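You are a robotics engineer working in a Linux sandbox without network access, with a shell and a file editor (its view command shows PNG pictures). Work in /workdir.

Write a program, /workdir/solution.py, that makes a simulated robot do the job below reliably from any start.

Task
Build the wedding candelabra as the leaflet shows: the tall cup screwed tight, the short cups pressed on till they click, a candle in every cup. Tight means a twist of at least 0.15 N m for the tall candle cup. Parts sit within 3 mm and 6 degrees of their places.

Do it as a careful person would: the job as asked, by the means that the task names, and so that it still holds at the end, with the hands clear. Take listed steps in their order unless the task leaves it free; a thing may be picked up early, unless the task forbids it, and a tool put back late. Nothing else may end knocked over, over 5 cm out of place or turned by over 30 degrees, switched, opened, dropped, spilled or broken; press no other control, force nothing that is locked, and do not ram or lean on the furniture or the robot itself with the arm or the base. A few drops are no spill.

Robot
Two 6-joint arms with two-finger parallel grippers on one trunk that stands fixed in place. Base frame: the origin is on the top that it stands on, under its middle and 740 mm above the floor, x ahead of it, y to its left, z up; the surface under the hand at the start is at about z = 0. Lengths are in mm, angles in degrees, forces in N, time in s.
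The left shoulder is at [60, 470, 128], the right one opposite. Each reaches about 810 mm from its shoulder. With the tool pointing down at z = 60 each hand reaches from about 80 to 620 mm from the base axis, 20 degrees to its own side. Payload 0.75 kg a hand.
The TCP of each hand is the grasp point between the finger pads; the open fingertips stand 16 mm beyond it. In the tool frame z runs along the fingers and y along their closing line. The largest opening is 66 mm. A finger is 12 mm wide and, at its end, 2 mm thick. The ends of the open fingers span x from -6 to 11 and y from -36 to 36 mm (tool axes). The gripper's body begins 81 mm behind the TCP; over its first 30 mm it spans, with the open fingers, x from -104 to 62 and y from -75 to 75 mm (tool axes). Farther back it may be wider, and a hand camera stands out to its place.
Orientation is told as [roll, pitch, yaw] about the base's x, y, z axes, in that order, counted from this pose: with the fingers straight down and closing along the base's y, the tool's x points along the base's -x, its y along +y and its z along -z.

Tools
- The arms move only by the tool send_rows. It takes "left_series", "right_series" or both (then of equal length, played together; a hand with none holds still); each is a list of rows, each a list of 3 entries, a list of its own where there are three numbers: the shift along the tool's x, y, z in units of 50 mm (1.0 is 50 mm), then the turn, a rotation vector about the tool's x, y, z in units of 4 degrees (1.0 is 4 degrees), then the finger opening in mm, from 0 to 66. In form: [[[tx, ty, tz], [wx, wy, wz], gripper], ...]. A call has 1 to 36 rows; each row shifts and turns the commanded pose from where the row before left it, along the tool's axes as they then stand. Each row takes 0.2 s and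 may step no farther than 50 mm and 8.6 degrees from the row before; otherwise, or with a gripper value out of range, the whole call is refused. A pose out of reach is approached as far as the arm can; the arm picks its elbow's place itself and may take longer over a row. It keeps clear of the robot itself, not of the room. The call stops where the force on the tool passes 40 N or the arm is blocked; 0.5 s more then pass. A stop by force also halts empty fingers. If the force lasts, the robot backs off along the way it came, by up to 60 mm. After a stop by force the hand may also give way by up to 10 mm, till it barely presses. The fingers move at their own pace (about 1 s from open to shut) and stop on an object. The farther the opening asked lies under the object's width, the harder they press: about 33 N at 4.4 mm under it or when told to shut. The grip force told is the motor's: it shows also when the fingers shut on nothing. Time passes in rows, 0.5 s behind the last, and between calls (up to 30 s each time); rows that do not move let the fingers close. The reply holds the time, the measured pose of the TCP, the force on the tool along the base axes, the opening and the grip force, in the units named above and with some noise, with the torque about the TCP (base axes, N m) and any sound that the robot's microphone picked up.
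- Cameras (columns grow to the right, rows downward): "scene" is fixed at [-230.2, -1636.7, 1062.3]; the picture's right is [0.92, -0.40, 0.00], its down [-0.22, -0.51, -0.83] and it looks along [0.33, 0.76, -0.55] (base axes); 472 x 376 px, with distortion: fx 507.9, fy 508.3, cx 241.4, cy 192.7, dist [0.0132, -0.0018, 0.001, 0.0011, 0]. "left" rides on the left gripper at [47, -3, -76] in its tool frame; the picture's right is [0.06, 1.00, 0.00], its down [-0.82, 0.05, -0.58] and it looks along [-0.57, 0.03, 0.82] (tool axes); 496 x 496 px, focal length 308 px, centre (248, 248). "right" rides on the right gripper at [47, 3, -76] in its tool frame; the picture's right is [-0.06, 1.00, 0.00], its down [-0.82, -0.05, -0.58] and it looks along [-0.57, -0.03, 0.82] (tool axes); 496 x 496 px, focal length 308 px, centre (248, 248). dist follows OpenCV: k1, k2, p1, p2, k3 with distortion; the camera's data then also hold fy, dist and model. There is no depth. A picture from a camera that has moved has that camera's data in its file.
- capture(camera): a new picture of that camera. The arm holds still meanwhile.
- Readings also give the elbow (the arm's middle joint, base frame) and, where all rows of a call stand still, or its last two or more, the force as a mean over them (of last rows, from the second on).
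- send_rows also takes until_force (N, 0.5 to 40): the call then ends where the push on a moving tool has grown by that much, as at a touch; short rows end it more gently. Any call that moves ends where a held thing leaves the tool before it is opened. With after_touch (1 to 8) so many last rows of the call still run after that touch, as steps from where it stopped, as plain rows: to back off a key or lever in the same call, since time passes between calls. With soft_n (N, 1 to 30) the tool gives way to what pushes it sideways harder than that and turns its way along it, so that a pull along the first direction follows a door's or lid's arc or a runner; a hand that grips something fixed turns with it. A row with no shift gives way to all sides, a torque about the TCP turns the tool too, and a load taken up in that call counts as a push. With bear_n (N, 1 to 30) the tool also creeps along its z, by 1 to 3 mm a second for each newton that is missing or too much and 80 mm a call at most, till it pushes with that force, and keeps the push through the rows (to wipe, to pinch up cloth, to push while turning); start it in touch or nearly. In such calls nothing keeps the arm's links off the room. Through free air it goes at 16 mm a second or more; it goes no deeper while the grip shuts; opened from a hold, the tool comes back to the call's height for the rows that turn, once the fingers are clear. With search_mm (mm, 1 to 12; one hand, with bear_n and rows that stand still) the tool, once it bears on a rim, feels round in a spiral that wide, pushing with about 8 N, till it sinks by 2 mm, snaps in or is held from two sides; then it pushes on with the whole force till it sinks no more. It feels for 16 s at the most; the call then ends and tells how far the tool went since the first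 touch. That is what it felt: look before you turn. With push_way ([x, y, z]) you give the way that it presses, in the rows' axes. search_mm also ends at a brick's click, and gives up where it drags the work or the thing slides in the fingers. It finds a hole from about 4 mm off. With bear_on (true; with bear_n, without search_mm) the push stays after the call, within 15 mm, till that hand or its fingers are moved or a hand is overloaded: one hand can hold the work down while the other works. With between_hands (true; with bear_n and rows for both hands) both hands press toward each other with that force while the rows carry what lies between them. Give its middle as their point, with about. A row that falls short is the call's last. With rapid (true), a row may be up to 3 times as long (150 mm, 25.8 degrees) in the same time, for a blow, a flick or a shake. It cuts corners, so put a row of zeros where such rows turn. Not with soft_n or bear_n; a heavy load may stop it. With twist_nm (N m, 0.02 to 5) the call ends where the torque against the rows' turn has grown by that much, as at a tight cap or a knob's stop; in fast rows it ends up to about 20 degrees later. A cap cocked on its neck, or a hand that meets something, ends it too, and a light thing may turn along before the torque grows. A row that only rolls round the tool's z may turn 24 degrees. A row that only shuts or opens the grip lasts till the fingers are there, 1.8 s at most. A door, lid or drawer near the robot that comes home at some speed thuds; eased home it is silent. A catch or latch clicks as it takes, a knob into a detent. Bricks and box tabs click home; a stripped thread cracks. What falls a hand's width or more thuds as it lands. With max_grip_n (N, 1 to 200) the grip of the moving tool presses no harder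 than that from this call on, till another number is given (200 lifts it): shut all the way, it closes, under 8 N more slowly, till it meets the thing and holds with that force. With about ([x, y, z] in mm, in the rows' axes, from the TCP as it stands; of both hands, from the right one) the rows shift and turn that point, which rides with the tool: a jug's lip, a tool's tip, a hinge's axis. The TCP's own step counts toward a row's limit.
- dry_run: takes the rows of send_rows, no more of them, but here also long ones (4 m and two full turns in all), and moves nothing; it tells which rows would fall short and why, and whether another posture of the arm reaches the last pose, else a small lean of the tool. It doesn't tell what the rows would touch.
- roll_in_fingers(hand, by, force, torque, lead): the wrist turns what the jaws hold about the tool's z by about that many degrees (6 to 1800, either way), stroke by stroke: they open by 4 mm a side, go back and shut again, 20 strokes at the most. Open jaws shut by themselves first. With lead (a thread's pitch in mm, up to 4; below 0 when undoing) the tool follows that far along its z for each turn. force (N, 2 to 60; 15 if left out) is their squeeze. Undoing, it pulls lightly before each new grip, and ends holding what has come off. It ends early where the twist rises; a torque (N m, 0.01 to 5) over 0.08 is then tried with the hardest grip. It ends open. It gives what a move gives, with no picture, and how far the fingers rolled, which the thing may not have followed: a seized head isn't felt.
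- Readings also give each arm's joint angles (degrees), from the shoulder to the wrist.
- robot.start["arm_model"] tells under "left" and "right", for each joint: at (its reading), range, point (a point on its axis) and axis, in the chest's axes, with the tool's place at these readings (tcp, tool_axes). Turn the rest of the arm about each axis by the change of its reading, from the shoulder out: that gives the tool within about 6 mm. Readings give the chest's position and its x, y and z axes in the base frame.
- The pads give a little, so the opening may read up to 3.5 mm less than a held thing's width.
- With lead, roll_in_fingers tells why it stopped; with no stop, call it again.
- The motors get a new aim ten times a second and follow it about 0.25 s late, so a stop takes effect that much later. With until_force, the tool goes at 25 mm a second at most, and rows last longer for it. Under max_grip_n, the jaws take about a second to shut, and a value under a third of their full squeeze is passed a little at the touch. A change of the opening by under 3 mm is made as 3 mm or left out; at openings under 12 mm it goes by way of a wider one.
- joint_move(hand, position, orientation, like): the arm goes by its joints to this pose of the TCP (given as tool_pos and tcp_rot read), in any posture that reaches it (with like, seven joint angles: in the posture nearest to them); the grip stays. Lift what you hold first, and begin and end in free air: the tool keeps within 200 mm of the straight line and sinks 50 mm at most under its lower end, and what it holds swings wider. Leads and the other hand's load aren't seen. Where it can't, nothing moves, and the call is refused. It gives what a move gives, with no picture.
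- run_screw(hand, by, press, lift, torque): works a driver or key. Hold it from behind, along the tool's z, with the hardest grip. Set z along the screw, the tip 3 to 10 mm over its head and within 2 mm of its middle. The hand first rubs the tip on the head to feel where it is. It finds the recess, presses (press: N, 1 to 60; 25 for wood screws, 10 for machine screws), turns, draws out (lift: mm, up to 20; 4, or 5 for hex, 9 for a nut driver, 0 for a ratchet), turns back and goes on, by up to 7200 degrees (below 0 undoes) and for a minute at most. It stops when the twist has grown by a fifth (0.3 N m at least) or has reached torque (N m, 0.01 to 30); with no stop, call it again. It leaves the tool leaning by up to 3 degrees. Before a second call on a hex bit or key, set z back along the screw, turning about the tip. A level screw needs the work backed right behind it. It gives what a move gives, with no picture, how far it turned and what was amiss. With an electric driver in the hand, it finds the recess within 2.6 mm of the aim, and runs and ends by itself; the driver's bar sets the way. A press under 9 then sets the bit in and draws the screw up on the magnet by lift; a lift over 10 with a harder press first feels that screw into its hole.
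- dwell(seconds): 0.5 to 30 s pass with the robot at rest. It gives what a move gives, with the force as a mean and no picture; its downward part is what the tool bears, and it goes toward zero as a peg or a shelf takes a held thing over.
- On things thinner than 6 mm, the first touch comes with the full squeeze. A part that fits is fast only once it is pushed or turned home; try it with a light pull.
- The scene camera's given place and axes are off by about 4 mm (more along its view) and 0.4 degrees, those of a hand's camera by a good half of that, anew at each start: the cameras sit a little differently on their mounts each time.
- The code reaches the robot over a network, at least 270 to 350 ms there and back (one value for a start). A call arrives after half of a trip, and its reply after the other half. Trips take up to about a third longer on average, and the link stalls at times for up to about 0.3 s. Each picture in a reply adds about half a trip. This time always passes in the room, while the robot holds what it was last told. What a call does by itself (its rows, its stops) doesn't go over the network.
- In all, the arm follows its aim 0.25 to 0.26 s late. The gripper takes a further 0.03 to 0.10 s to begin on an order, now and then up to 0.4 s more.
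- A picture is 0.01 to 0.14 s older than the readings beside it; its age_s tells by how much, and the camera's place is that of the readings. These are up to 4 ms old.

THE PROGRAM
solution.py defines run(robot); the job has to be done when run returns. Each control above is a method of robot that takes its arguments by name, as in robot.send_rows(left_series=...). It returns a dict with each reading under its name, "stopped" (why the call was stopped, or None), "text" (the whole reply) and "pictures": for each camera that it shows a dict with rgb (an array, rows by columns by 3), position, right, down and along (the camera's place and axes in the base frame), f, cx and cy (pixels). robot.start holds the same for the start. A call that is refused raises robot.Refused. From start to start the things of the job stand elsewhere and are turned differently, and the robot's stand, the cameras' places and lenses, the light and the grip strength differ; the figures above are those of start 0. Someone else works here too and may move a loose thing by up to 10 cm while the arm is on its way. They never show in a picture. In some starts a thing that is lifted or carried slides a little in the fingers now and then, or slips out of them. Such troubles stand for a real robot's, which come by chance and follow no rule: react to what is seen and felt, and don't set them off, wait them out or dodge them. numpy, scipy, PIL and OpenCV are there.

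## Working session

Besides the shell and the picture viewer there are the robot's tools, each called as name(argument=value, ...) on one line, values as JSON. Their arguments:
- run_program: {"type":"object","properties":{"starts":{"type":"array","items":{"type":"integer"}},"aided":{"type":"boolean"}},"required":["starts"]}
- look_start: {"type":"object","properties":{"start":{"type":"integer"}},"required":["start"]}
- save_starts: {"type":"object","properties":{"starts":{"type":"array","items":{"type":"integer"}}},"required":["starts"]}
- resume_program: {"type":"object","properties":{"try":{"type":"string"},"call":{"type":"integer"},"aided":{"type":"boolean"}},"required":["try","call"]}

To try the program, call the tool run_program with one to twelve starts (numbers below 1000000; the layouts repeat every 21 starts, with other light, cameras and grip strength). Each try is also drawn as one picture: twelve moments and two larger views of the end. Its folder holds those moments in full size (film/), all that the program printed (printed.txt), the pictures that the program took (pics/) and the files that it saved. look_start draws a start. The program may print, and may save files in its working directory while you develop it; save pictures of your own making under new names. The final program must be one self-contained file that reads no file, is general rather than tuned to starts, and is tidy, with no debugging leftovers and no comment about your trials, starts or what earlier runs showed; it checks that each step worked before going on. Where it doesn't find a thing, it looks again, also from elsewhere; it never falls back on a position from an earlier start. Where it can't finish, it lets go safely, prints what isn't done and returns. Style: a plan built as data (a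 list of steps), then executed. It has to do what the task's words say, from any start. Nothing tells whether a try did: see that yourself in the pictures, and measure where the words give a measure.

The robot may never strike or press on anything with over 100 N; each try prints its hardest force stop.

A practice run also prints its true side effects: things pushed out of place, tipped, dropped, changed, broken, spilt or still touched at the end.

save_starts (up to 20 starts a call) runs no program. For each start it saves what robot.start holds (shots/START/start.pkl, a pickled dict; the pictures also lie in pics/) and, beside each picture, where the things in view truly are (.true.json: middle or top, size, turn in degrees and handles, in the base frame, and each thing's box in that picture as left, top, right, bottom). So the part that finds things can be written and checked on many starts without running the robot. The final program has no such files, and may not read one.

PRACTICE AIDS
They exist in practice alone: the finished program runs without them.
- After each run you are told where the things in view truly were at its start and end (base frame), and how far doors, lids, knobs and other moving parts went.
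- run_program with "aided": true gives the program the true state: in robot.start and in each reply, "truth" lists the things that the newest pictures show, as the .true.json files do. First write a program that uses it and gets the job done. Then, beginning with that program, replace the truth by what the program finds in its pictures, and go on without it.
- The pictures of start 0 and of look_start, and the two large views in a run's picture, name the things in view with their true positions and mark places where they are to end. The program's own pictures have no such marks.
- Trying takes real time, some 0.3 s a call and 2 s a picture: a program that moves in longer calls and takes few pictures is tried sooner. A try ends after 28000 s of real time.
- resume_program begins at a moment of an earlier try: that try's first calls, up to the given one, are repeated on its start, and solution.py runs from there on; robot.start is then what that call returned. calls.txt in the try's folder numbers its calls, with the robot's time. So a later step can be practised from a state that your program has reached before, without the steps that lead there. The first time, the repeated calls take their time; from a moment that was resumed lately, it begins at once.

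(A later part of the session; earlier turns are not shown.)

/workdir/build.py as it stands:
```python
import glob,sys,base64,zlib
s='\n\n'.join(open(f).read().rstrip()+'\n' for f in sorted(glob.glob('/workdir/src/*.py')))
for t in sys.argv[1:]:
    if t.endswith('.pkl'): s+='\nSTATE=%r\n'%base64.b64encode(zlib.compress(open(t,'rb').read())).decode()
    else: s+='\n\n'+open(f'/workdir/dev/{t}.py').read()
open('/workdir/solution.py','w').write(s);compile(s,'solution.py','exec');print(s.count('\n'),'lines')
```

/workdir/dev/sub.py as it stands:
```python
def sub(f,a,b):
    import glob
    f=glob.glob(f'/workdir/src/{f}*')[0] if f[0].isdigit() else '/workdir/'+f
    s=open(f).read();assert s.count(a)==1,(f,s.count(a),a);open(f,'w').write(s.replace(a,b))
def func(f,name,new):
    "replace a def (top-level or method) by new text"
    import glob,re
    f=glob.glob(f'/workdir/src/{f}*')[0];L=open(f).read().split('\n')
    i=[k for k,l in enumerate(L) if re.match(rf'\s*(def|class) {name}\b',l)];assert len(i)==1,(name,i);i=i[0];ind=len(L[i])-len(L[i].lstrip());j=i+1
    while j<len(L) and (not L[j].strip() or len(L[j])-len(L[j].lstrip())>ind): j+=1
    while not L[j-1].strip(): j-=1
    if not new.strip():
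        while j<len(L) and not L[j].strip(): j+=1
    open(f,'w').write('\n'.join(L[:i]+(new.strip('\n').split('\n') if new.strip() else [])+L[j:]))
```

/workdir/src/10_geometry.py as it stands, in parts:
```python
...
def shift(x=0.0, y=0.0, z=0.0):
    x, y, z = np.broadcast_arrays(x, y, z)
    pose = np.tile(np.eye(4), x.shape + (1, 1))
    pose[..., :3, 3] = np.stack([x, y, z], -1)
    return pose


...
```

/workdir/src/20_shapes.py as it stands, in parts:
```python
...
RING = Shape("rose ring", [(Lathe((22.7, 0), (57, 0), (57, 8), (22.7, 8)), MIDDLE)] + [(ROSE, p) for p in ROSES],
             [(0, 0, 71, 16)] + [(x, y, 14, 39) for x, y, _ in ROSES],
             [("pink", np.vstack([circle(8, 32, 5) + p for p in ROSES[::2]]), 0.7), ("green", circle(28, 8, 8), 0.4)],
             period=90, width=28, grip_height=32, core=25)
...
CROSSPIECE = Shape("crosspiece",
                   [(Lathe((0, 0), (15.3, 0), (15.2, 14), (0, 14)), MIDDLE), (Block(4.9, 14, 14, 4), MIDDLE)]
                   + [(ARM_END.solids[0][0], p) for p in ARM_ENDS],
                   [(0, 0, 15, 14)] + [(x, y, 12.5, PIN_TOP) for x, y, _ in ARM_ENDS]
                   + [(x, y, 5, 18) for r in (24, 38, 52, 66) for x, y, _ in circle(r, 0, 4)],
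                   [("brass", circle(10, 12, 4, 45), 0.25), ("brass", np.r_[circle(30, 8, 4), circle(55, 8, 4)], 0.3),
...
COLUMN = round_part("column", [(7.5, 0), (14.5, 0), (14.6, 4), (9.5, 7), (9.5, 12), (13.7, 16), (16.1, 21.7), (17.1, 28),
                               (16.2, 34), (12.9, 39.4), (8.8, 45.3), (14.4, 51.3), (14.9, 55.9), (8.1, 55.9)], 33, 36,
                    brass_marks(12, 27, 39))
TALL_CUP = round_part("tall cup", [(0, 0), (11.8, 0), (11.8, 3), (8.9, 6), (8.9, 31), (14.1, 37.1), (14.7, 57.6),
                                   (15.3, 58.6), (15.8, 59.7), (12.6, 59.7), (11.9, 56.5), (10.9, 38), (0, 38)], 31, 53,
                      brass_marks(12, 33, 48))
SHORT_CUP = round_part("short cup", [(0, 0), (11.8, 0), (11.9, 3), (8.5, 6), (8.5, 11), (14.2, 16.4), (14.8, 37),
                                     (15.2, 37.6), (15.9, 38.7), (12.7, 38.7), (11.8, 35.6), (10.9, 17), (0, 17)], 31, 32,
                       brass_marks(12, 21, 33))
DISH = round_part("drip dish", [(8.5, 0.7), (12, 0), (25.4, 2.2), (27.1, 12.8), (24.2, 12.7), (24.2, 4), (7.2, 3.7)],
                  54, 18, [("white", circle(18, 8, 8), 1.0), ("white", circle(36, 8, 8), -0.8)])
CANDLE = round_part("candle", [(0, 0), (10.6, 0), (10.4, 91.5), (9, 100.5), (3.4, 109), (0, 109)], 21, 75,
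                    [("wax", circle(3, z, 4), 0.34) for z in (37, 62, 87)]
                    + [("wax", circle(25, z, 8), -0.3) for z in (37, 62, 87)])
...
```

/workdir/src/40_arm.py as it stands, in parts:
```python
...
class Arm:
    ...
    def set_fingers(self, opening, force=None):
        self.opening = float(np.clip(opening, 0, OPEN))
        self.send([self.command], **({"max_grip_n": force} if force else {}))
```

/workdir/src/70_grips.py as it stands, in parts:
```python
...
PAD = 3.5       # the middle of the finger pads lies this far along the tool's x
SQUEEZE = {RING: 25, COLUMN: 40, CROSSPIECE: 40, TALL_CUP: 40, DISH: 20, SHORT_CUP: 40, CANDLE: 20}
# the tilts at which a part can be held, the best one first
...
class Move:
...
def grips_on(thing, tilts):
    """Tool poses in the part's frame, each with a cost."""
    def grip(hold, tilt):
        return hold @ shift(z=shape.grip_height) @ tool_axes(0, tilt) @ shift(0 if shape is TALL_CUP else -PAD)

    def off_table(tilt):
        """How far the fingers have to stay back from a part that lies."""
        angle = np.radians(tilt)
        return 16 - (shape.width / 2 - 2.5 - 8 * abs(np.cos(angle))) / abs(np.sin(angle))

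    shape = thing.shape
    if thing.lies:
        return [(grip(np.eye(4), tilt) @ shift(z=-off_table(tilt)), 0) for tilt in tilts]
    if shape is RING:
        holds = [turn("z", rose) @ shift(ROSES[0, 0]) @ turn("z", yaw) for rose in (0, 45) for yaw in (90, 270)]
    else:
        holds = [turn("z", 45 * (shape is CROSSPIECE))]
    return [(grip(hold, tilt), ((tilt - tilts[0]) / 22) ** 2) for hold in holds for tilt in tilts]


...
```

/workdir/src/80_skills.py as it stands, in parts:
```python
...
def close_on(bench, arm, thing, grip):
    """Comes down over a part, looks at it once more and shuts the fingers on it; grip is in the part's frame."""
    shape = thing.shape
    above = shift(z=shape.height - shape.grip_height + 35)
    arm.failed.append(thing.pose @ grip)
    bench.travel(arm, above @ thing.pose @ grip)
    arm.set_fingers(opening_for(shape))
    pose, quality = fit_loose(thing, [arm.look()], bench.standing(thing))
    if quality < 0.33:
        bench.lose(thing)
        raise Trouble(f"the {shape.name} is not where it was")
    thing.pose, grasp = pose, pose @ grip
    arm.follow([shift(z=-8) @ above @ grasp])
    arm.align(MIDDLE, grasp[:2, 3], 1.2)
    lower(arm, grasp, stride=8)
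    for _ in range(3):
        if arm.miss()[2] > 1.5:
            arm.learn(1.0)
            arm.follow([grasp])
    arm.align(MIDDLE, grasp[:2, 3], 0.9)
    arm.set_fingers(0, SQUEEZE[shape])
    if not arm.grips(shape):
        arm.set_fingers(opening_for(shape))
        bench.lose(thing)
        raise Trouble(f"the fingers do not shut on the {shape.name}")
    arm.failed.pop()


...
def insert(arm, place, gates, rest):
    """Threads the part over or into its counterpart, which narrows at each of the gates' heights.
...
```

```bash
cd /workdir && cat src/30_vision.py | sed -n 1,290p
```

```text
# ---------------------------------------------------------------- pictures

TABLE_LOW, TABLE_HIGH = np.array([-20.0, -800.0]), np.array([660.0, 300.0])


def mount_of(side):
    """The hand camera's pose in the tool frame, as it is meant to be."""
    sign = 1 if side == "right" else -1
    pose = shift(47.0, 2.8 * sign, -75.7)
    axes = [[-0.0599 * sign, -0.8166, -0.574], [0.9982, -0.049 * sign, -0.0344 * sign], [0.0, -0.5751, 0.8181]]
    pose[:3, :3] = Rotation.from_matrix(axes).as_matrix()
    return pose


def finger_outline(gap, sign):
    """Corners of a finger as the hand camera sees it: outer edge, two tip corners, inner edge."""
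    corners = np.array([[14.06, 16.14, -15], [8.64, 0.07, 16], [-1.51, -0.12, 15.31], [-18.2, 4.58, -30]])
    return (corners + [0, gap / 2, 0]) * [1, sign, 1]


def ramp(values, low, high):
    return np.clip((values - low) / (high - low), 0, 1)


def likeness(colour, rgb):
    """How much pixels look like one of the named colours, from 0 to 1."""
    red, green, blue = np.moveaxis(np.log(rgb / 225 + 0.03), -1, 0)
    warm, yellow = red - green, green - blue
    if colour == "brass":
        return ramp(yellow - 0.6 * warm, 0.17, 0.33) * ramp(warm, -0.12, -0.04)
    if colour == "white":
        return ramp(yellow, 0.1, 0.05) * ramp(green, -0.9, -0.6) * ramp(warm, 0.2, 0.12)
    if colour == "pink":
        return ramp(warm - yellow, 0.4, 0.7) * ramp(warm, 0.25, 0.4)
    if colour == "green":
        return ramp(warm, -0.05, -0.13)
    if colour == "wax":
        return ramp(yellow - warm, 0.03, 0.1) * ramp(yellow, 0.33, 0.26) * ramp(warm, 0.15, 0.11) * ramp(warm, -0.05, 0.0)
    return ramp(abs(warm - 0.11), 0.11, 0.07) * ramp(abs(yellow - 0.15), 0.16, 0.12) * ramp(green, -1.5, -1.2)


class View:
    """One picture of a hand camera, with the joint readings that go with it."""

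    def __init__(self, arm, picture):
        self.arm, self.gap, self.focal = arm, arm.gap, picture["f"]
        self.centre = np.array([picture["cx"], picture["cy"]]) - 0.5
        self.joints = inverse(arm.side, arm.camera_bias @ camera_pose(picture) @ inv(mount_of(arm.side)))
        self.image = cv2.GaussianBlur(picture["rgb"], (0, 0), 0.6)
        self.clear = np.zeros(self.image.shape[:2], np.uint8)
        self.clear[3:-3, 3:-3] = 1
        for sign in (-1, 1):
            outer, near, far, inner = self.pixels(apply(inv(arm.mount), finger_outline(self.gap, sign)))
            side = self.centre[0] + sign * 400
            corners = [near + (outer - near) * 9, near, far, far + (inner - far) * 9, (side, 900)]
            cv2.fillPoly(self.clear, [np.int32(corners)], 0)
            cv2.fillPoly(self.clear, [np.int32([far + (0, 18), (side, 225), (side, 900)])], 0)
        self.clear = cv2.erode(self.clear, np.ones((7, 7)))

    @property
    def tool(self):
        return self.arm.true_pose(self.joints)

    @property
    def camera(self):
        return self.tool @ self.arm.mount

    def pixels(self, points):
        """Projects points that are given in the camera's frame."""
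        return points[..., :2] / np.maximum(points[..., 2:], 1.0) * self.focal + self.centre

    def project(self, points):
        return self.pixels(apply(inv(self.camera), points))

    def sample(self, pixels, image=None):
        image = self.image if image is None else image
        return cv2.remap(image, np.float32(pixels.clip(-9, 999)), None, cv2.INTER_LINEAR).astype(np.float32)

    def shows(self, pixels):
        column, row = np.moveaxis(np.int32(pixels.clip(0, len(self.clear) - 1)), -1, 0)
        return self.clear[row, column] > 0

    def cover(self, shape, pose):
        """Leaves out the part of the picture that a thing in the fingers takes up."""
        for x, y, radius, top in shape.bulk:
            rims = np.vstack([circle(radius + 1, z, 24) + (x, y, 0) for z in (0, top)])
            pixels = self.project(apply(pose, rims))
            cv2.fillConvexPoly(self.clear, cv2.convexHull(np.int32(pixels.clip(-2000, 2000))), 0)


def camera_pose(picture):
    pose = shift(*picture["position"])
    pose[:3, :3] = Rotation.from_matrix(np.c_[picture["right"], picture["down"], picture["along"]]).as_matrix()
    return pose


class Edges:
    """Points on a model's edges in one view, with the picture's edges found across each of them."""

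    def __init__(self, view, pose, points, ways, span, pale=False):
        self.view, self.points, self.span = view, points, span
        self.to_camera = inv(view.camera) @ pose
        self.pixels = view.pixels(apply(self.to_camera, points))
        along = view.pixels(apply(self.to_camera, points + 0.1 * ways)) - self.pixels
        along /= norm(along)[:, None] + 1e-9
        self.normals = along[:, ::-1] * [-1, 1]
        self.steps = np.arange(-span - 1, span + 1.1, 0.5)
        across = self.pixels[:, None] + self.normals[:, None] * self.steps[:, None]
        profile = np.mean([view.sample(across + along[:, None] * s) for s in (-1.2, 0, 1.2)], 0)
        change = profile[:, 2:] - profile[:, :-2]
        slope = np.maximum(-change[..., 2], 0) if pale else norm(change) / 1.4
        left, middle, right = slope[:, :-2], slope[:, 1:-1], slope[:, 2:]
        peak = (middle > left) & (middle >= right) & (middle > 3.5)
        self.offsets = self.steps[2:-2] + 0.25 * (left - right) / np.minimum(left - 2 * middle + right, -1e-6) * peak
        self.strength = peak * middle / (middle + (25 if pale else 12))

    def moved(self, motion):
        """How far across the edges the points move in the picture, for a motion in the model's frame."""
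        return ((self.view.pixels(apply(self.to_camera @ motion, self.points)) - self.pixels) * self.normals).sum(1)

    def nearest(self, expected, window):
        """The offset and the strength of the best edge near the expected offset, for each point."""
        merit = self.strength * np.exp(-0.5 * ((self.offsets - np.reshape(expected, (-1, 1))) / window) ** 2)
        rows, best = np.arange(len(merit)), merit.argmax(1)
        return self.offsets[rows, best], merit[rows, best]


def edges_of(view, shape, pose, span, others=()):
    """The edges of a part that a view should show; others are the things that may hide them."""
    eye = view.camera[:3, 3]
    points, ways = shape.edges(apply(inv(pose), eye))
    seen = view.shows(view.project(apply(pose, points)))
    for other in others:
        if seen.any():
            into = inv(other.pose)
            seen[seen] = ~other.shape.hides(apply(into @ pose, points[seen]), apply(into, eye))
    if seen.sum() < np.clip(0.2 * len(seen), 10, 30):
        return None
    return Edges(view, pose, points[seen], ways[seen], span, pale=shape is SLAB)


def fit(shape, pose, views, spread, others=(), pivot=np.eye(4)):
    """Moves a part's pose till its edges match the views.

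    It moves by about the spread: along the axes of the pivot, a pose in the part's frame, and about them.
    Returns the pose, and from 0 to 1 how well the edges are borne out.
    """
    def motion(values):
        return pivot @ twist(values) @ inv(pivot)

    spread = np.maximum(np.array(spread, float), 1e-3)
    start, random, quality = pose, np.random.default_rng(0), 0.0
    for narrowing in (1.0, 0.3, 0.0):
        found = []
        for view in views:
            scale = view.focal / norm(view.camera[:3, 3] - pose[:3, 3])
            span = np.ceil(3 + narrowing * scale * 2 * (spread[:3].max() + spread[3:].max()))
            found.append(edges_of(view, shape, pose, min(span, 40), others))
        found = [edges for edges in found if edges]
        if not found:
            return pose, 0.0
        slopes = [np.transpose([edges.moved(motion(step)) / 0.01 for step in 0.01 * np.eye(6)]) for edges in found]
        gone, best = untwist(inv(start @ pivot) @ pose @ pivot), np.zeros(6)
        for share in (1.0, 0.4, 0.15) if narrowing else ():
            trials = np.vstack([best, best + random.normal(size=(500, 6)) * spread * narrowing * share])
            merit = -0.006 * (((trials + gone) / spread) ** 2).sum(1) * sum(len(s) for s in slopes)
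            for edges, slope in zip(found, slopes):
                blur = 1.4 + 0.12 * edges.span * share
                field = ndimage.gaussian_filter1d(ndimage.maximum_filter1d(edges.strength, 3), blur) * blur
                index = np.int32((trials @ slope.T + edges.span) * 2 + 0.5).clip(0, field.shape[1] - 1)
                merit += field[np.arange(len(slope)), index].sum(1)
            best = trials[merit.argmax()]
        slope = np.vstack(slopes)
        for window in (2.0, 1.5, 1.0, 0.8):
            offset, merit = np.hstack([edges.nearest(s @ best, window) for edges, s in zip(found, slopes)])
            weight = merit / (1 + (offset - slope @ best) ** 2)
            best = np.linalg.solve(slope.T @ (slope * weight[:, None]) + np.diag(spread ** -2.0),
                                   slope.T @ (weight * offset) - gone / spread ** 2)
        pose, quality = pose @ motion(best), float(np.mean(merit > 0.25))
    return pose, quality


def fit_loose(thing, views, others=()):
    """Fits a part that stands or lies on the table."""
    shape = thing.shape
    if thing.lies:
        return fit(shape, thing.pose, views, (2, 4, 5, 7, 5, 0), others, pivot=shift(z=shape.height / 2))
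    return fit(shape, thing.pose, views, (4, 4, 0, 0, 0, 3 * bool(shape.period)), others)


def best_of(fits):
    return max(fits, key=lambda result: result[1])


def nearest_views(views, shape, pose, most=6):
    ends = apply(pose, [[0, 0, 0], [0, 0, shape.height]])
    shown = [view for view in views if view.shows(view.project(ends)).all()]
    return sorted(shown, key=lambda view: norm(view.camera[:3, 3] - ends[0]))[:most]


def identify(shape, guess, lying, views, others):
    """The part of this shape, or of one of its colour, that best fits the views near a pose; and how well it does.

    A part that lies has more ways to fit by chance, and so counts for less.
    """
    views, found = nearest_views(views, shape, guess), []
    for kind in BRASS if shape in BRASS else [shape]:
        yaws, slides = ((0, 180), (-20, 0, 20)) if kind is CANDLE else (range(0, 360, 30), (0,))
        fallen = (guess @ turn("z", yaw) @ shift(slide) @ kind.on_side(prop)
                  for yaw, slide, prop in product(yaws, slides, (0, 20, -20)))
        pose, quality = best_of(fit_loose(Thing(kind, start), views) for start in (fallen if lying else [guess]))
        if lying:
            pose, quality = fit_loose(Thing(kind, pose), views, others)
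        found.append((Thing(kind, pose), quality - 0.1 * lying))
    return best_of(found)


class Mosaic:
    """The colours that several views show over a stretch of the table, at any height."""
    CELL = 3.0

    def __init__(self, views, low, high):
        self.views, self.layers = views, {}
        self.grid = np.stack(np.meshgrid(*(np.arange(a, b, self.CELL) for a, b in zip(low, high)), indexing="ij"), -1)

    def layer(self, colour, z):
        if (colour, z) not in self.layers:
            points = np.dstack([self.grid, np.full(self.grid.shape[:2], z)])
            total, count = np.zeros((2,) + points.shape[:2], np.float32)
            for view in self.views:
                pixels = view.project(points)
                weight = view.shows(pixels) * ramp(-norm(points - view.camera[:3, 3]), -750, -350)
                total += weight * likeness(colour, view.sample(pixels))
                count += weight
            self.layers[colour, z] = total / (count + 0.05)
        return self.layers[colour, z]

    def spot(self, shape, most, base=0.0, least=0.3):
        """The likeliest poses of a part that stands at the height base, going by its colours."""
        yaws = np.arange(0, shape.period or 1, 4.0)
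        scores = np.zeros((len(yaws),) + self.grid.shape[:2], np.float32)
        for score, yaw in zip(scores, yaws):
            for colour, points, weight in shape.marks:
                layer = self.layer(colour, base + points[0, 2])
                for x, y, _ in apply(turn("z", yaw), points) / self.CELL:
                    move = np.float32([[1, 0, -y], [0, 1, -x]])
                    score += weight / len(points) * cv2.warpAffine(layer, move, layer.shape[::-1])
        score = cv2.GaussianBlur(scores.max(0), (0, 0), 1.0)
        peaks = np.argwhere((score == ndimage.maximum_filter(score, 9)) & (score > least))
        peaks = sorted(peaks, key=lambda peak: -score[tuple(peak)])[:most]
        return [(shift(*self.grid[i, j], base) @ turn("z", yaws[scores[:, i, j].argmax()]), float(score[i, j]))
                for i, j in peaks]

    def guesses(self, shape, lying):
        """Poses at which a loose part may stand, or lie."""
        bases = (RACK_FLOOR, 0) if shape is CANDLE and not lying else (0,)
        least = 0.15 if shape is CANDLE else 0.55
        spotted = [self.spot(shape.toppled, 8, 0, least) if lying else self.spot(shape, 20, base, least) for base in bases]
        return [pose for some in spotted for pose, _ in some]


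def stereo_points(first, second):
    """Points on textured surfaces, from two views taken side by side."""
    def grey(view):
        return cv2.cvtColor(view.image, cv2.COLOR_RGB2GRAY).astype(np.float32)[::2, ::2]

    def mean(image):
        return cv2.blur(image, (5, 5))

    a, b = grey(first), grey(second)
    lens = np.array([[first.focal / 2, 0, first.centre[0] / 2], [0, first.focal / 2, first.centre[1] / 2], [0, 0, 1]])
    step = inv(second.camera) @ first.camera
    spread_a = mean(a * a) - mean(a) ** 2
    nearness = np.linspace(1 / 1500, 1 / 100, 110)
    match = np.zeros((len(nearness),) + a.shape, np.float32)
    for layer, near in zip(match, nearness):
        plane = lens @ (step[:3, :3] + np.outer(step[:3, 3], [0, 0, near])) @ inv(lens)
        warped, clear = (cv2.warpPerspective(image, plane, a.shape, flags=cv2.INTER_LINEAR | cv2.WARP_INVERSE_MAP)
                         for image in (b, second.clear[::2, ::2].astype(np.float32)))
        layer[:] = ((mean(a * warped) - mean(a) * mean(warped)) * (mean(clear) > 0.99)
                    / np.sqrt((spread_a + 2) * (mean(warped * warped) - mean(warped) ** 2 + 2)))
    best, index = match.max(0), match.argmax(0)
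    rival = np.where(abs(np.arange(len(nearness))[:, None, None] - index) > 3, match, -1).max(0)
    good = (best > 0.88) & (best - rival > 0.12) & (mean(first.clear[::2, ::2].astype(np.float32)) > 0.99)
    labels = np.where(good, index + 9, 0).astype(np.int16)
    cv2.filterSpeckles(labels, 0, 25, 2)
    rows, columns = np.nonzero(labels)
    rays = np.c_[columns, rows, np.ones(len(rows))] @ inv(lens).T
    points = rays / nearness[index[rows, columns], None]
    return apply(first.camera, points[points[:, 2] > 130])
```

```bash
cd /workdir && sed -n '1477,1487p;1532,1540p;1579,1590p' runs/032_start32/log.txt | cut -c1-200; grep -n "take candle" runs/032_start32/log.txt | cut -c1-200
```

```text
#1341 r n1 at [ 109.2 -140.3   21.1] miss [ 0.3  1.7 -0.6] F [0.6 1.1 2.6] S2.4 gap 32.9   
#1342 r n1 at [ 109.9 -140.8   20.4] miss [-0.1  0.9 -1.3] F [ 0.2  1.4 -0.3] S-0.2 gap 32.9   
#1343 r n1 at [ 110.3 -140.9   20.4] miss [-0.2  0.5 -1.3] F [-0.1 -0.9  0.4] S0.1 gap 32.9   
#1344 r n1 at [ 111.1 -141.6   20.5] miss [-0.9 -0.3 -1.2] F [-0.5  1.0  1.5] S1.1 gap 19.6  {'max_grip_n': 20} 
#1345 r n13 at [143.7 -73.6  57.7] miss [-2.4 -1.3 -1.4] F [ 0.4  0.1 -5.3] S-4.8 gap 19.6   
>> set_down 
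#1346 r n20 at [242.1 150.5  53.1] miss [-46.4  10.7   7.6] F [ 1.0 -0.5  0.3] S0.4 gap 0.7   
     stopped in row 15 (right hand): the held thing left the tool; the commanded pose is now the measured one
#1347 r n0 at [242.1 150.4  53.1] miss [-0.1 -0.0  0.0] F [ 0.6 -0.1 -1.4] S-1.4 gap 0.7   
!! near short cup: the right arm stopped short: stopped in row 15 (right hand): the held thing left the tool; the commanded pose is now the measured one
>> back_off 
#1379 l n1 at [211.9  70.7  27.7] miss [-1.3 -0.3 -0.8] F [ 0.3 -0.1  2.3] S2.2 gap 32.9   
#1380 l n1 at [212.9  69.8  20.6] miss [-0.0  0.1 -0.4] F [1.5 0.8 2.6] S2.9 gap 32.9   
#1381 l n1 at [212.6  70.3  19.8] miss [-0.6  0.1 -1.2] F [-1.5  0.6  5.2] S5.0 gap 18.6  {'max_grip_n': 20} 
#1382 l n13 at [200.7 -10.6  45.6] miss [  0.8  -0.5 -15.1] F [-0.9 -0.4  0.6] S0.4 gap 0.7   
     stopped in row 10 (left hand): the held thing left the tool; the commanded pose is now the measured one
#1383 l n0 at [200.7 -10.3  45.4] miss [-0.2  0.2 -0.2] F [ 0.7 -0.1  0.1] S0.2 gap 0.5   
!! near short cup: the left arm stopped short: stopped in row 10 (left hand): the held thing left the tool; the commanded pose is now the measured one
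>> back_off 
#1384 r n1 at [ 338.8 -571.8  280.0] miss [-2.3 -1.0  0.0] F [5.5 0.6 3.2] S0.2 gap 0.7   
#1416 l n1 at [215.1  72.6  21.7] miss [0.4 1.5 0.6] F [ 0.2 -0.4  2.4] S2.3 gap 32.4   
#1417 l n1 at [215.0  72.9  20.5] miss [ 0.0  1.5 -0.5] F [-1.3  0.8 -0.3] S-0.6 gap 32.4   
#1418 l n1 at [212.2  72.2  20.4] miss [-0.9 -1.2 -0.7] F [-3.0 -0.0  1.0] S0.4 gap 32.4   
#1419 l n1 at [214.0  72.1  20.1] miss [ 0.1  0.2 -0.9] F [-1.2 -0.6  0.8] S0.5 gap 32.4   
#1420 l n1 at [215.2  72.6  19.9] miss [ 0.4  1.5 -1.1] F [-0.1  0.3 -0.3] S-0.5 gap 18.6  {'max_grip_n': 20} 
#1421 l n13 at [202.8  -5.9  59.5] miss [ 0.4  3.2 -2.0] F [-0.5 -0.4 -4.5] S-4.3 gap 18.6   
>> set_down 
#1422 l n25 at [207.0  -3.1  85.1] miss [  73.0 -145.8   50.1] F [1.0 0.3 0.6] S0.4 gap 0.0   
     stopped in row 6 (left hand): the held thing left the tool; the commanded pose is now the measured one
#1423 l n0 at [207.0  -3.1  85.1] miss [0.0 0.0 0.0] F [-0.2 -0.5 -0.4] S-0.3 gap 0.0   
!! near short cup: the left arm stopped short: stopped in row 6 (left hand): the held thing left the tool; the commanded pose is now the measured one
>> back_off 
306:>> take candle right [459.0  -9.8   8.0] [ 49.1 612.1  84.7   0.9  30.0  -0.0] -> [ 79.4 351.0  76.8   0.6  30.0  -0.0] cost 0.0
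1417:>> take candle right [ 124.0 -128.0    0.0] [ 79.4 351.0  76.8   0.6  30.0  -0.0] -> [ 39.2 240.4  76.8   0.8  30.0  -0.0] cost 0.0
1464:>> take candle right [141.9 -73.4   7.6] [ 81.2 331.7  22.9 -15.5  21.0   0.1] -> [ 70.4 620.2  21.8  19.6  24.0  -0.0] cost 1.0
1519:>> take candle left [201.1 -10.5   9.0] [-69.1 429.9  20.7 -29.5  37.9  -0.0] -> [-57.1 383.1  79.7 -32.9 -52.0   0.0] cost 3.9
1566:>> take candle left [199.9  -8.1   9.2] [-68.9 428.1  20.5 -31.0  38.2   0.0] -> [-56.4 415.0  79.7 -43.6 -52.0  -0.0] cost 4.3
1620:>> take candle left [196.1  48.0   9.7] [-65.9 377.3  21.0 -37.3  38.3   0.0] -> [-55.7 446.8  79.7 -54.3 -52.0  -0.0] cost 5.2
```

```bash
cd /workdir && cat dev/tail_drop.py && cat > /tmp/e.py <<'EOF'
import sys; sys.path.insert(0,'/workdir/dev')
from sub import *
sub('70', '''        return [(grip(np.eye(4), tilt) @ shift(z=-off_table(tilt)), 0) for tilt in tilts]''',
'''        hold = shift(z=-18 * (shape is CANDLE))
        return [(grip(hold, tilt) @ shift(z=-off_table(tilt)), 0) for tilt in tilts]''')
sub('80', "arm.set_fingers(0, SQUEEZE[shape])", "arm.set_fingers(0, FIRM if thing.lies else SQUEEZE[shape])")
sub('70', "SQUEEZE = {RING: 25, COLUMN: 40, CROSSPIECE: 40, TALL_CUP: 40, DISH: 20, SHORT_CUP: 40, CANDLE: 20}",
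"FIRM = 40\nSQUEEZE = {RING: 25, COLUMN: FIRM, CROSSPIECE: FIRM, TALL_CUP: FIRM, DISH: 20, SHORT_CUP: FIRM, CANDLE: 20}")
sub('70', "shape.width / 2 - 2.5 - 8", "shape.width / 2 - 1.5 - 8")
EOF
ls dev/sub.py /tmp/sub.py 2>/dev/null; python3 /tmp/e.py && python3 build.py tail_dev tail_all tail_drop runs/032_start32/state_10.pkl
```

```text
DROPS={'column':[1],'tall cup':[1],'short cup':[2,5],'candle':[2,5]};COUNT={};_take=take
def take(b,m):
    lying=m.thing.lies;_take(b,m);a=m.arm;n=m.thing.shape.name
    if lying: return
    COUNT[n]=COUNT.get(n,0)+1
    if COUNT[n] in DROPS.get(n,()):
        r=np.random.default_rng(DEV.calls);rise(a,r.uniform(1,15));v=r.uniform(0,12);w=r.uniform(2,5)
        for _ in range(50):
            c=shift(*a.goal[:3,3]);az=turn('z',r.uniform(0,360));P=[shift(*(az[:3,0]*v*k))@c@az@turn('y',-w*k)@inv(az)@inv(c)@a.goal for k in range(1,7)]
            if a.reaches(np.array(P)).all() and a.clears_foot(np.array(P)).all() and az[1,0]*(a.goal[1,3]+200)<0 and b.room(a,np.array(P),a.gap+15,b.standing(),a.held).min()>4: break
        else: say('no drop');return
        say('FORCED DROP',n);a.follow(P[:4]);a.opening=m.thing.shape.width+15
        try: a.follow(P[4:]+[P[-1]]*2)
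        finally: a.opening=0
        raise Trouble('forced drop')
dev/sub.py
2005 lines
```

```bash
cd /workdir && sed -i "s/^DROPS={[^}]*}/DROPS={'candle':[1,3,5,7]}/" dev/tail_drop.py && grep "== state 11" runs/029_start14/log.txt runs/029_start16/log.txt && python3 build.py tail_dev tail_all tail_drop runs/029_start14/state_11.pkl
```

```text
runs/029_start14/log.txt:== state 11 at call 945
runs/029_start16/log.txt:== state 11 at call 903
2005 lines
```

resume_program(try="029_start14", call=945, aided=true)

```text
start 14: the program ran to its end; ended at 2361 s after 450 calls; force stops 0; side effects: none; picture: runs/033_start14/film.png
truly, at the start (base frame, mm): marble plinth middle [369.0, -125.0, 58.0], turned -90.0 degrees; rose ring middle [455.0, -315.0, 19.0], turned -90.0 degrees; candelabra column middle [289.0, -522.0, 28.0], turned 82.0 degrees; candelabra crosspiece middle [265.0, -317.0, 18.0], turned -41.0 degrees; drip dish middle [133.0, -41.0, 7.0], turned -80.0 degrees; drip dish middle [87.0, 76.0, 7.0], turned 157.0 degrees; drip dish middle [297.0, 83.0, 7.0], turned -155.0 degrees; drip dish middle [225.0, 196.0, 7.0], turned 140.0 degrees; dinner candle middle [421.0, -11.0, 63.0], turned -97.0 degrees; dinner candle middle [427.0, 39.0, 63.0], turned -97.0 degrees; dinner candle middle [433.0, 88.0, 63.0], turned -97.0 degrees; dinner candle middle [438.0, 138.0, 63.0], turned -97.0 degrees; dinner candle middle [444.0, 188.0, 63.0], turned -97.0 degrees; tall candle cup middle [347.0, -508.0, 30.0], turned -59.0 degrees; short candle cup middle [239.0, -36.0, 20.0], turned -162.0 degrees; short candle cup middle [246.0, -139.0, 20.0], turned -155.0 degrees
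truly, at the end (base frame, mm): marble plinth middle [369.0, -128.0, 58.0], turned -92.0 degrees; rose ring middle [370.0, -126.0, 43.0], turned -92.0 degrees; candelabra column middle [369.0, -127.0, 62.0], turned 176.0 degrees; candelabra crosspiece middle [369.0, -127.0, 108.0], turned -2.0 degrees; drip dish middle [454.0, -129.0, 118.0], turned -126.0 degrees; drip dish middle [366.0, -212.0, 118.0], turned 45.0 degrees; drip dish middle [372.0, -42.0, 118.0], turned -175.0 degrees; drip dish middle [284.0, -124.0, 118.0], turned 108.0 degrees; dinner candle middle [281.0, -184.0, 26.0], turned -88.0 degrees; dinner candle middle [372.0, -42.0, 189.0], turned -69.0 degrees; dinner candle middle [453.0, -130.0, 189.0], turned -138.0 degrees; dinner candle middle [468.0, 136.0, 56.0], turned -95.0 degrees; dinner candle middle [369.0, -128.0, 198.0], turned -114.0 degrees; tall candle cup middle [369.0, -128.0, 135.0], turned -14.0 degrees; short candle cup middle [284.0, -124.0, 136.0], turned -93.0 degrees; short candle cup middle [371.0, -42.0, 136.0], turned -168.0 degrees
far candle: forced drop
left candle: forced drop
middle candle: forced drop
right candle: forced drop
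right candle: no hand can bring a candle to its place
right candle: no hand can bring a candle to its place
right candle: no hand can bring a candle to its place
right candle: no hand can bring a candle to its place
right candle: no hand can bring a candle to its place
right candle: no hand can bring a candle to its place
Giving up: the right candle cannot be put in its place. Not done: right candle, near candle.
```

```bash
cd /workdir && grep -n "^>> take\|^!!\|FORCED\|SLID\|^>> let_go" runs/033_start14/log.txt | cut -c1-190 | head -40
```

```text
2:>> take candle right [ 172.0 -152.0    0.0] [ 70.6 340.2  76.8  -0.6  30.0  -0.0] -> [ 40.1 520.6 209.4  -2.1  30.0   0.0] cost 0.0
20:FORCED DROP candle
23:!! far candle: forced drop
55:>> take candle right [436.2  81.8   8.0] [ 55.8 670.4  85.2  24.2  38.0  -0.0] -> [ 40.1 520.7 209.9  -2.3  38.0  -0.0] cost 5.1
98:>> let_go candle at [ 455.4 -136.5  132.6] off [ 1.7  1.9 -0.5]
107:>> take candle left [430.0  32.2   8.0] [-49.8 576.0  85.2  -0.2  38.0   0.0] -> [-58.8 608.4 209.9  -3.4  38.0   0.0] cost 1.2
127:FORCED DROP candle
130:!! left candle: forced drop
168:>> take candle left [384.3  29.7   0.0] [-53.6 549.6  77.2   3.6  38.0  -0.0] -> [-58.7 608.6 209.9  -3.6  38.0  -0.0] cost 1.2
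223:>> let_go candle at [373.7 -48.1 133.7] off [ 1.7 -1.0  0.6]
232:>> take candle left [448.9 180.8   8.0] [-36.7 487.7  84.7  -3.3  30.0  -0.0] -> [-70.6 484.4  76.8   0.6  30.0  -0.0] cost 1.2
250:FORCED DROP candle
253:!! middle candle: forced drop
288:>> take candle right [396.6 146.7   0.0] [ 61.3 705.0  77.5 -11.3  45.0  -0.0] -> [ 47.3 461.4 219.2   0.3  45.0  -0.0] cost 2.7
339:>> let_go candle at [ 370.7 -133.8  142.1] off [ 1.3  2.0 -1.6]
348:>> take candle left [442.7 131.2   8.0] [-41.5 514.1  84.7   1.5  30.0   0.0] -> [-70.6 484.4  76.8   0.6  30.0  -0.0] cost 1.0
366:FORCED DROP candle
369:!! right candle: forced drop
406:!! right candle: no hand can bring a candle to its place
435:!! right candle: no hand can bring a candle to its place
479:!! right candle: no hand can bring a candle to its place
506:!! right candle: no hand can bring a candle to its place
616:!! right candle: no hand can bring a candle to its place
644:!! right candle: no hand can bring a candle to its place
645:!! Giving up: the right candle cannot be put in its place. Not done: right candle, near candle.
```

View /workdir/runs/033_start14/film.png

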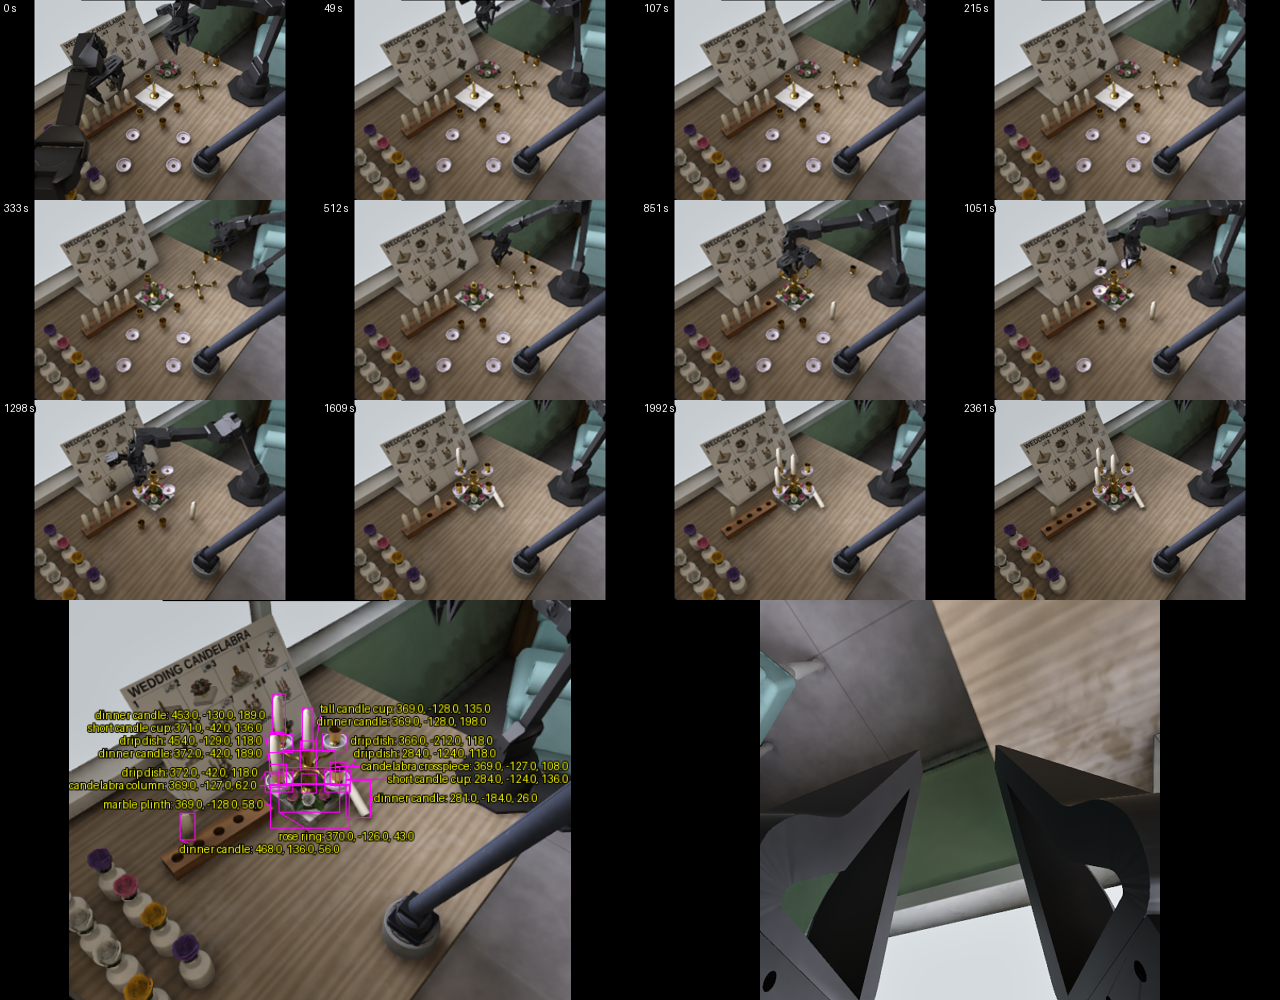

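```bash
cd /workdir && sed -n '369,480p' runs/033_start14/log.txt | grep -v "^#.* look\|^#[0-9]* [lr] n" | cut -c1-200 | head -40; sed -n '369,406p' runs/033_start14/log.txt | grep " look" | tail -2 | cut -c1-250
```

```text
!! right candle: forced drop
>> back_off 
   fit33 plinth q0.63 d [-0.1  0.1 -0.0 -0.0 -0.0  0.2] at [ 370.5 -132.4   -0.0] lean 0.0 yaw -2.1
   fit34 plinth q0.52 d [ 2.2  2.5 -0.0 -0.0 -0.0 -2.0] at [ 370.4 -132.4   -0.0] lean 0.0 yaw -2.0
   fit35 crosspiece q0.82 d [ 0.1 -0.1  0.0  0.0  0.0 -0.0] at [ 371.1 -132.7   89.1] lean 0.0 yaw -2.2
   identify candle  -> candle q0.47 [522.7 -17.4] lean 0
   identify candle  -> candle q0.45 [523.3 -11.3] lean 0
   identify candle  -> candle q0.36 [395.1 294.4] lean 0
   identify candle  -> candle q0.49 [532.8 -22.6] lean 0
   identify candle  -> candle q0.37 [405.5 297.2] lean 0
   identify candle  -> candle q0.52 [574.8 -37.0] lean 0
   fit36 candle q0.54 d [-0.0 -0.0  0.0  0.0 -0.0  0.0] at [574.8 -37.0   0.0] lean 0.0 yaw 0.0
   identify candle  -> candle q0.53 [582.0 -53.1] lean 0
   fit37 candle q0.53 d [ 0.0  0.0  0.0 -0.0  0.0 -0.0] at [582.0 -53.1   0.0] lean 0.0 yaw -0.0
   identify candle lying -> candle q0.72 [594.4 -55.9] lean 105
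   fit38 candle q0.82 d [ 0.0  0.0 -0.0 -0.0 -0.0 -0.0] at [549.1 -29.2  35.2] lean 105.3 yaw 148.2
!! right candle: no hand can bring a candle to its place
>> back_off 
   fit39 plinth q0.55 d [ 0.1  0.0 -0.0 -0.0 -0.0 -0.1] at [ 370.6 -132.3   -0.0] lean 0.0 yaw -2.2
   fit40 plinth q0.48 d [ 2.3  2.4 -0.0 -0.0 -0.0 -1.9] at [ 370.5 -132.4   -0.0] lean 0.0 yaw -1.9
   fit41 crosspiece q0.79 d [-0.1 -0.0  0.0  0.0  0.0 -0.0] at [ 371.1 -132.7   89.1] lean 0.0 yaw -2.3
   identify candle  -> candle q0.35 [459.7 -57.1] lean 0
   identify candle  -> candle q0.44 [467.6 -22.3] lean 0
   identify candle  -> candle q0.36 [452.1 -78.9] lean 0
   identify candle lying -> candle q0.83 [ 282.7 -188.8] lean 71
   fit42 candle q0.94 d [-0.0 -0.0 -0.0  0.0 -0.0  0.0] at [ 234.4 -171.2    7.5] lean 70.7 yaw -16.9
!! right candle: no hand can bring a candle to its place
>> back_off 
   fit43 plinth q0.62 d [-0.0 -0.0 -0.0  0.0 -0.0 -0.0] at [ 370.6 -132.4   -0.0] lean 0.0 yaw -2.2
   fit44 plinth q0.52 d [ 2.2  2.4 -0.0  0.0 -0.0 -2.1] at [ 370.5 -132.4   -0.0] lean 0.0 yaw -2.1
   fit45 crosspiece q0.80 d [ 0.1  0.1  0.0  0.0  0.0 -0.0] at [ 371.2 -132.6   89.1] lean 0.0 yaw -2.3
   identify candle  -> candle q0.39 [459.0 123.5] lean 0
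   identify candle  -> candle q0.36 [ 598.7 -183.2] lean 0
   identify candle  -> candle q0.36 [ 537.5 -234.5] lean 0
   identify candle  -> candle q0.35 [779.6 -85.6] lean 0
   identify candle  -> candle q0.40 [585.1 -18.0] lean 0
   identify candle  -> candle q0.47 [606.1  30.5] lean 0
   identify candle  -> candle q0.37 [ 569.8 -220.9] lean 0
   identify candle  -> candle q0.37 [ 699.4 -243.5] lean 0
   identify candle  -> candle q0.38 [ 547.1 -228.2] lean 0
#1244 look ('ner candle', [468.0, 136.0, 56.0], -95.0, 14) ('candle cup', [371.0, -42.0, 136.0], -168.0, 0) ('drip dish', [372.0, -42.0, 118.0], -175.0, 0)
#1246 look ('ner candle', [468.0, 136.0, 56.0], -95.0, 14) ('candle cup', [371.0, -42.0, 136.0], -168.0, 0) ('drip dish', [372.0, -42.0, 118.0], -175.0, 0)
```

```bash
cd /workdir && python3 build.py tail_dev tail_all && rm -rf bak/src_034 && cp -r src bak/src_034 && df -h /workdir | tail -1
```

```text
1986 lines
/dev/vda        252G  7.0G   75G   9% /
```

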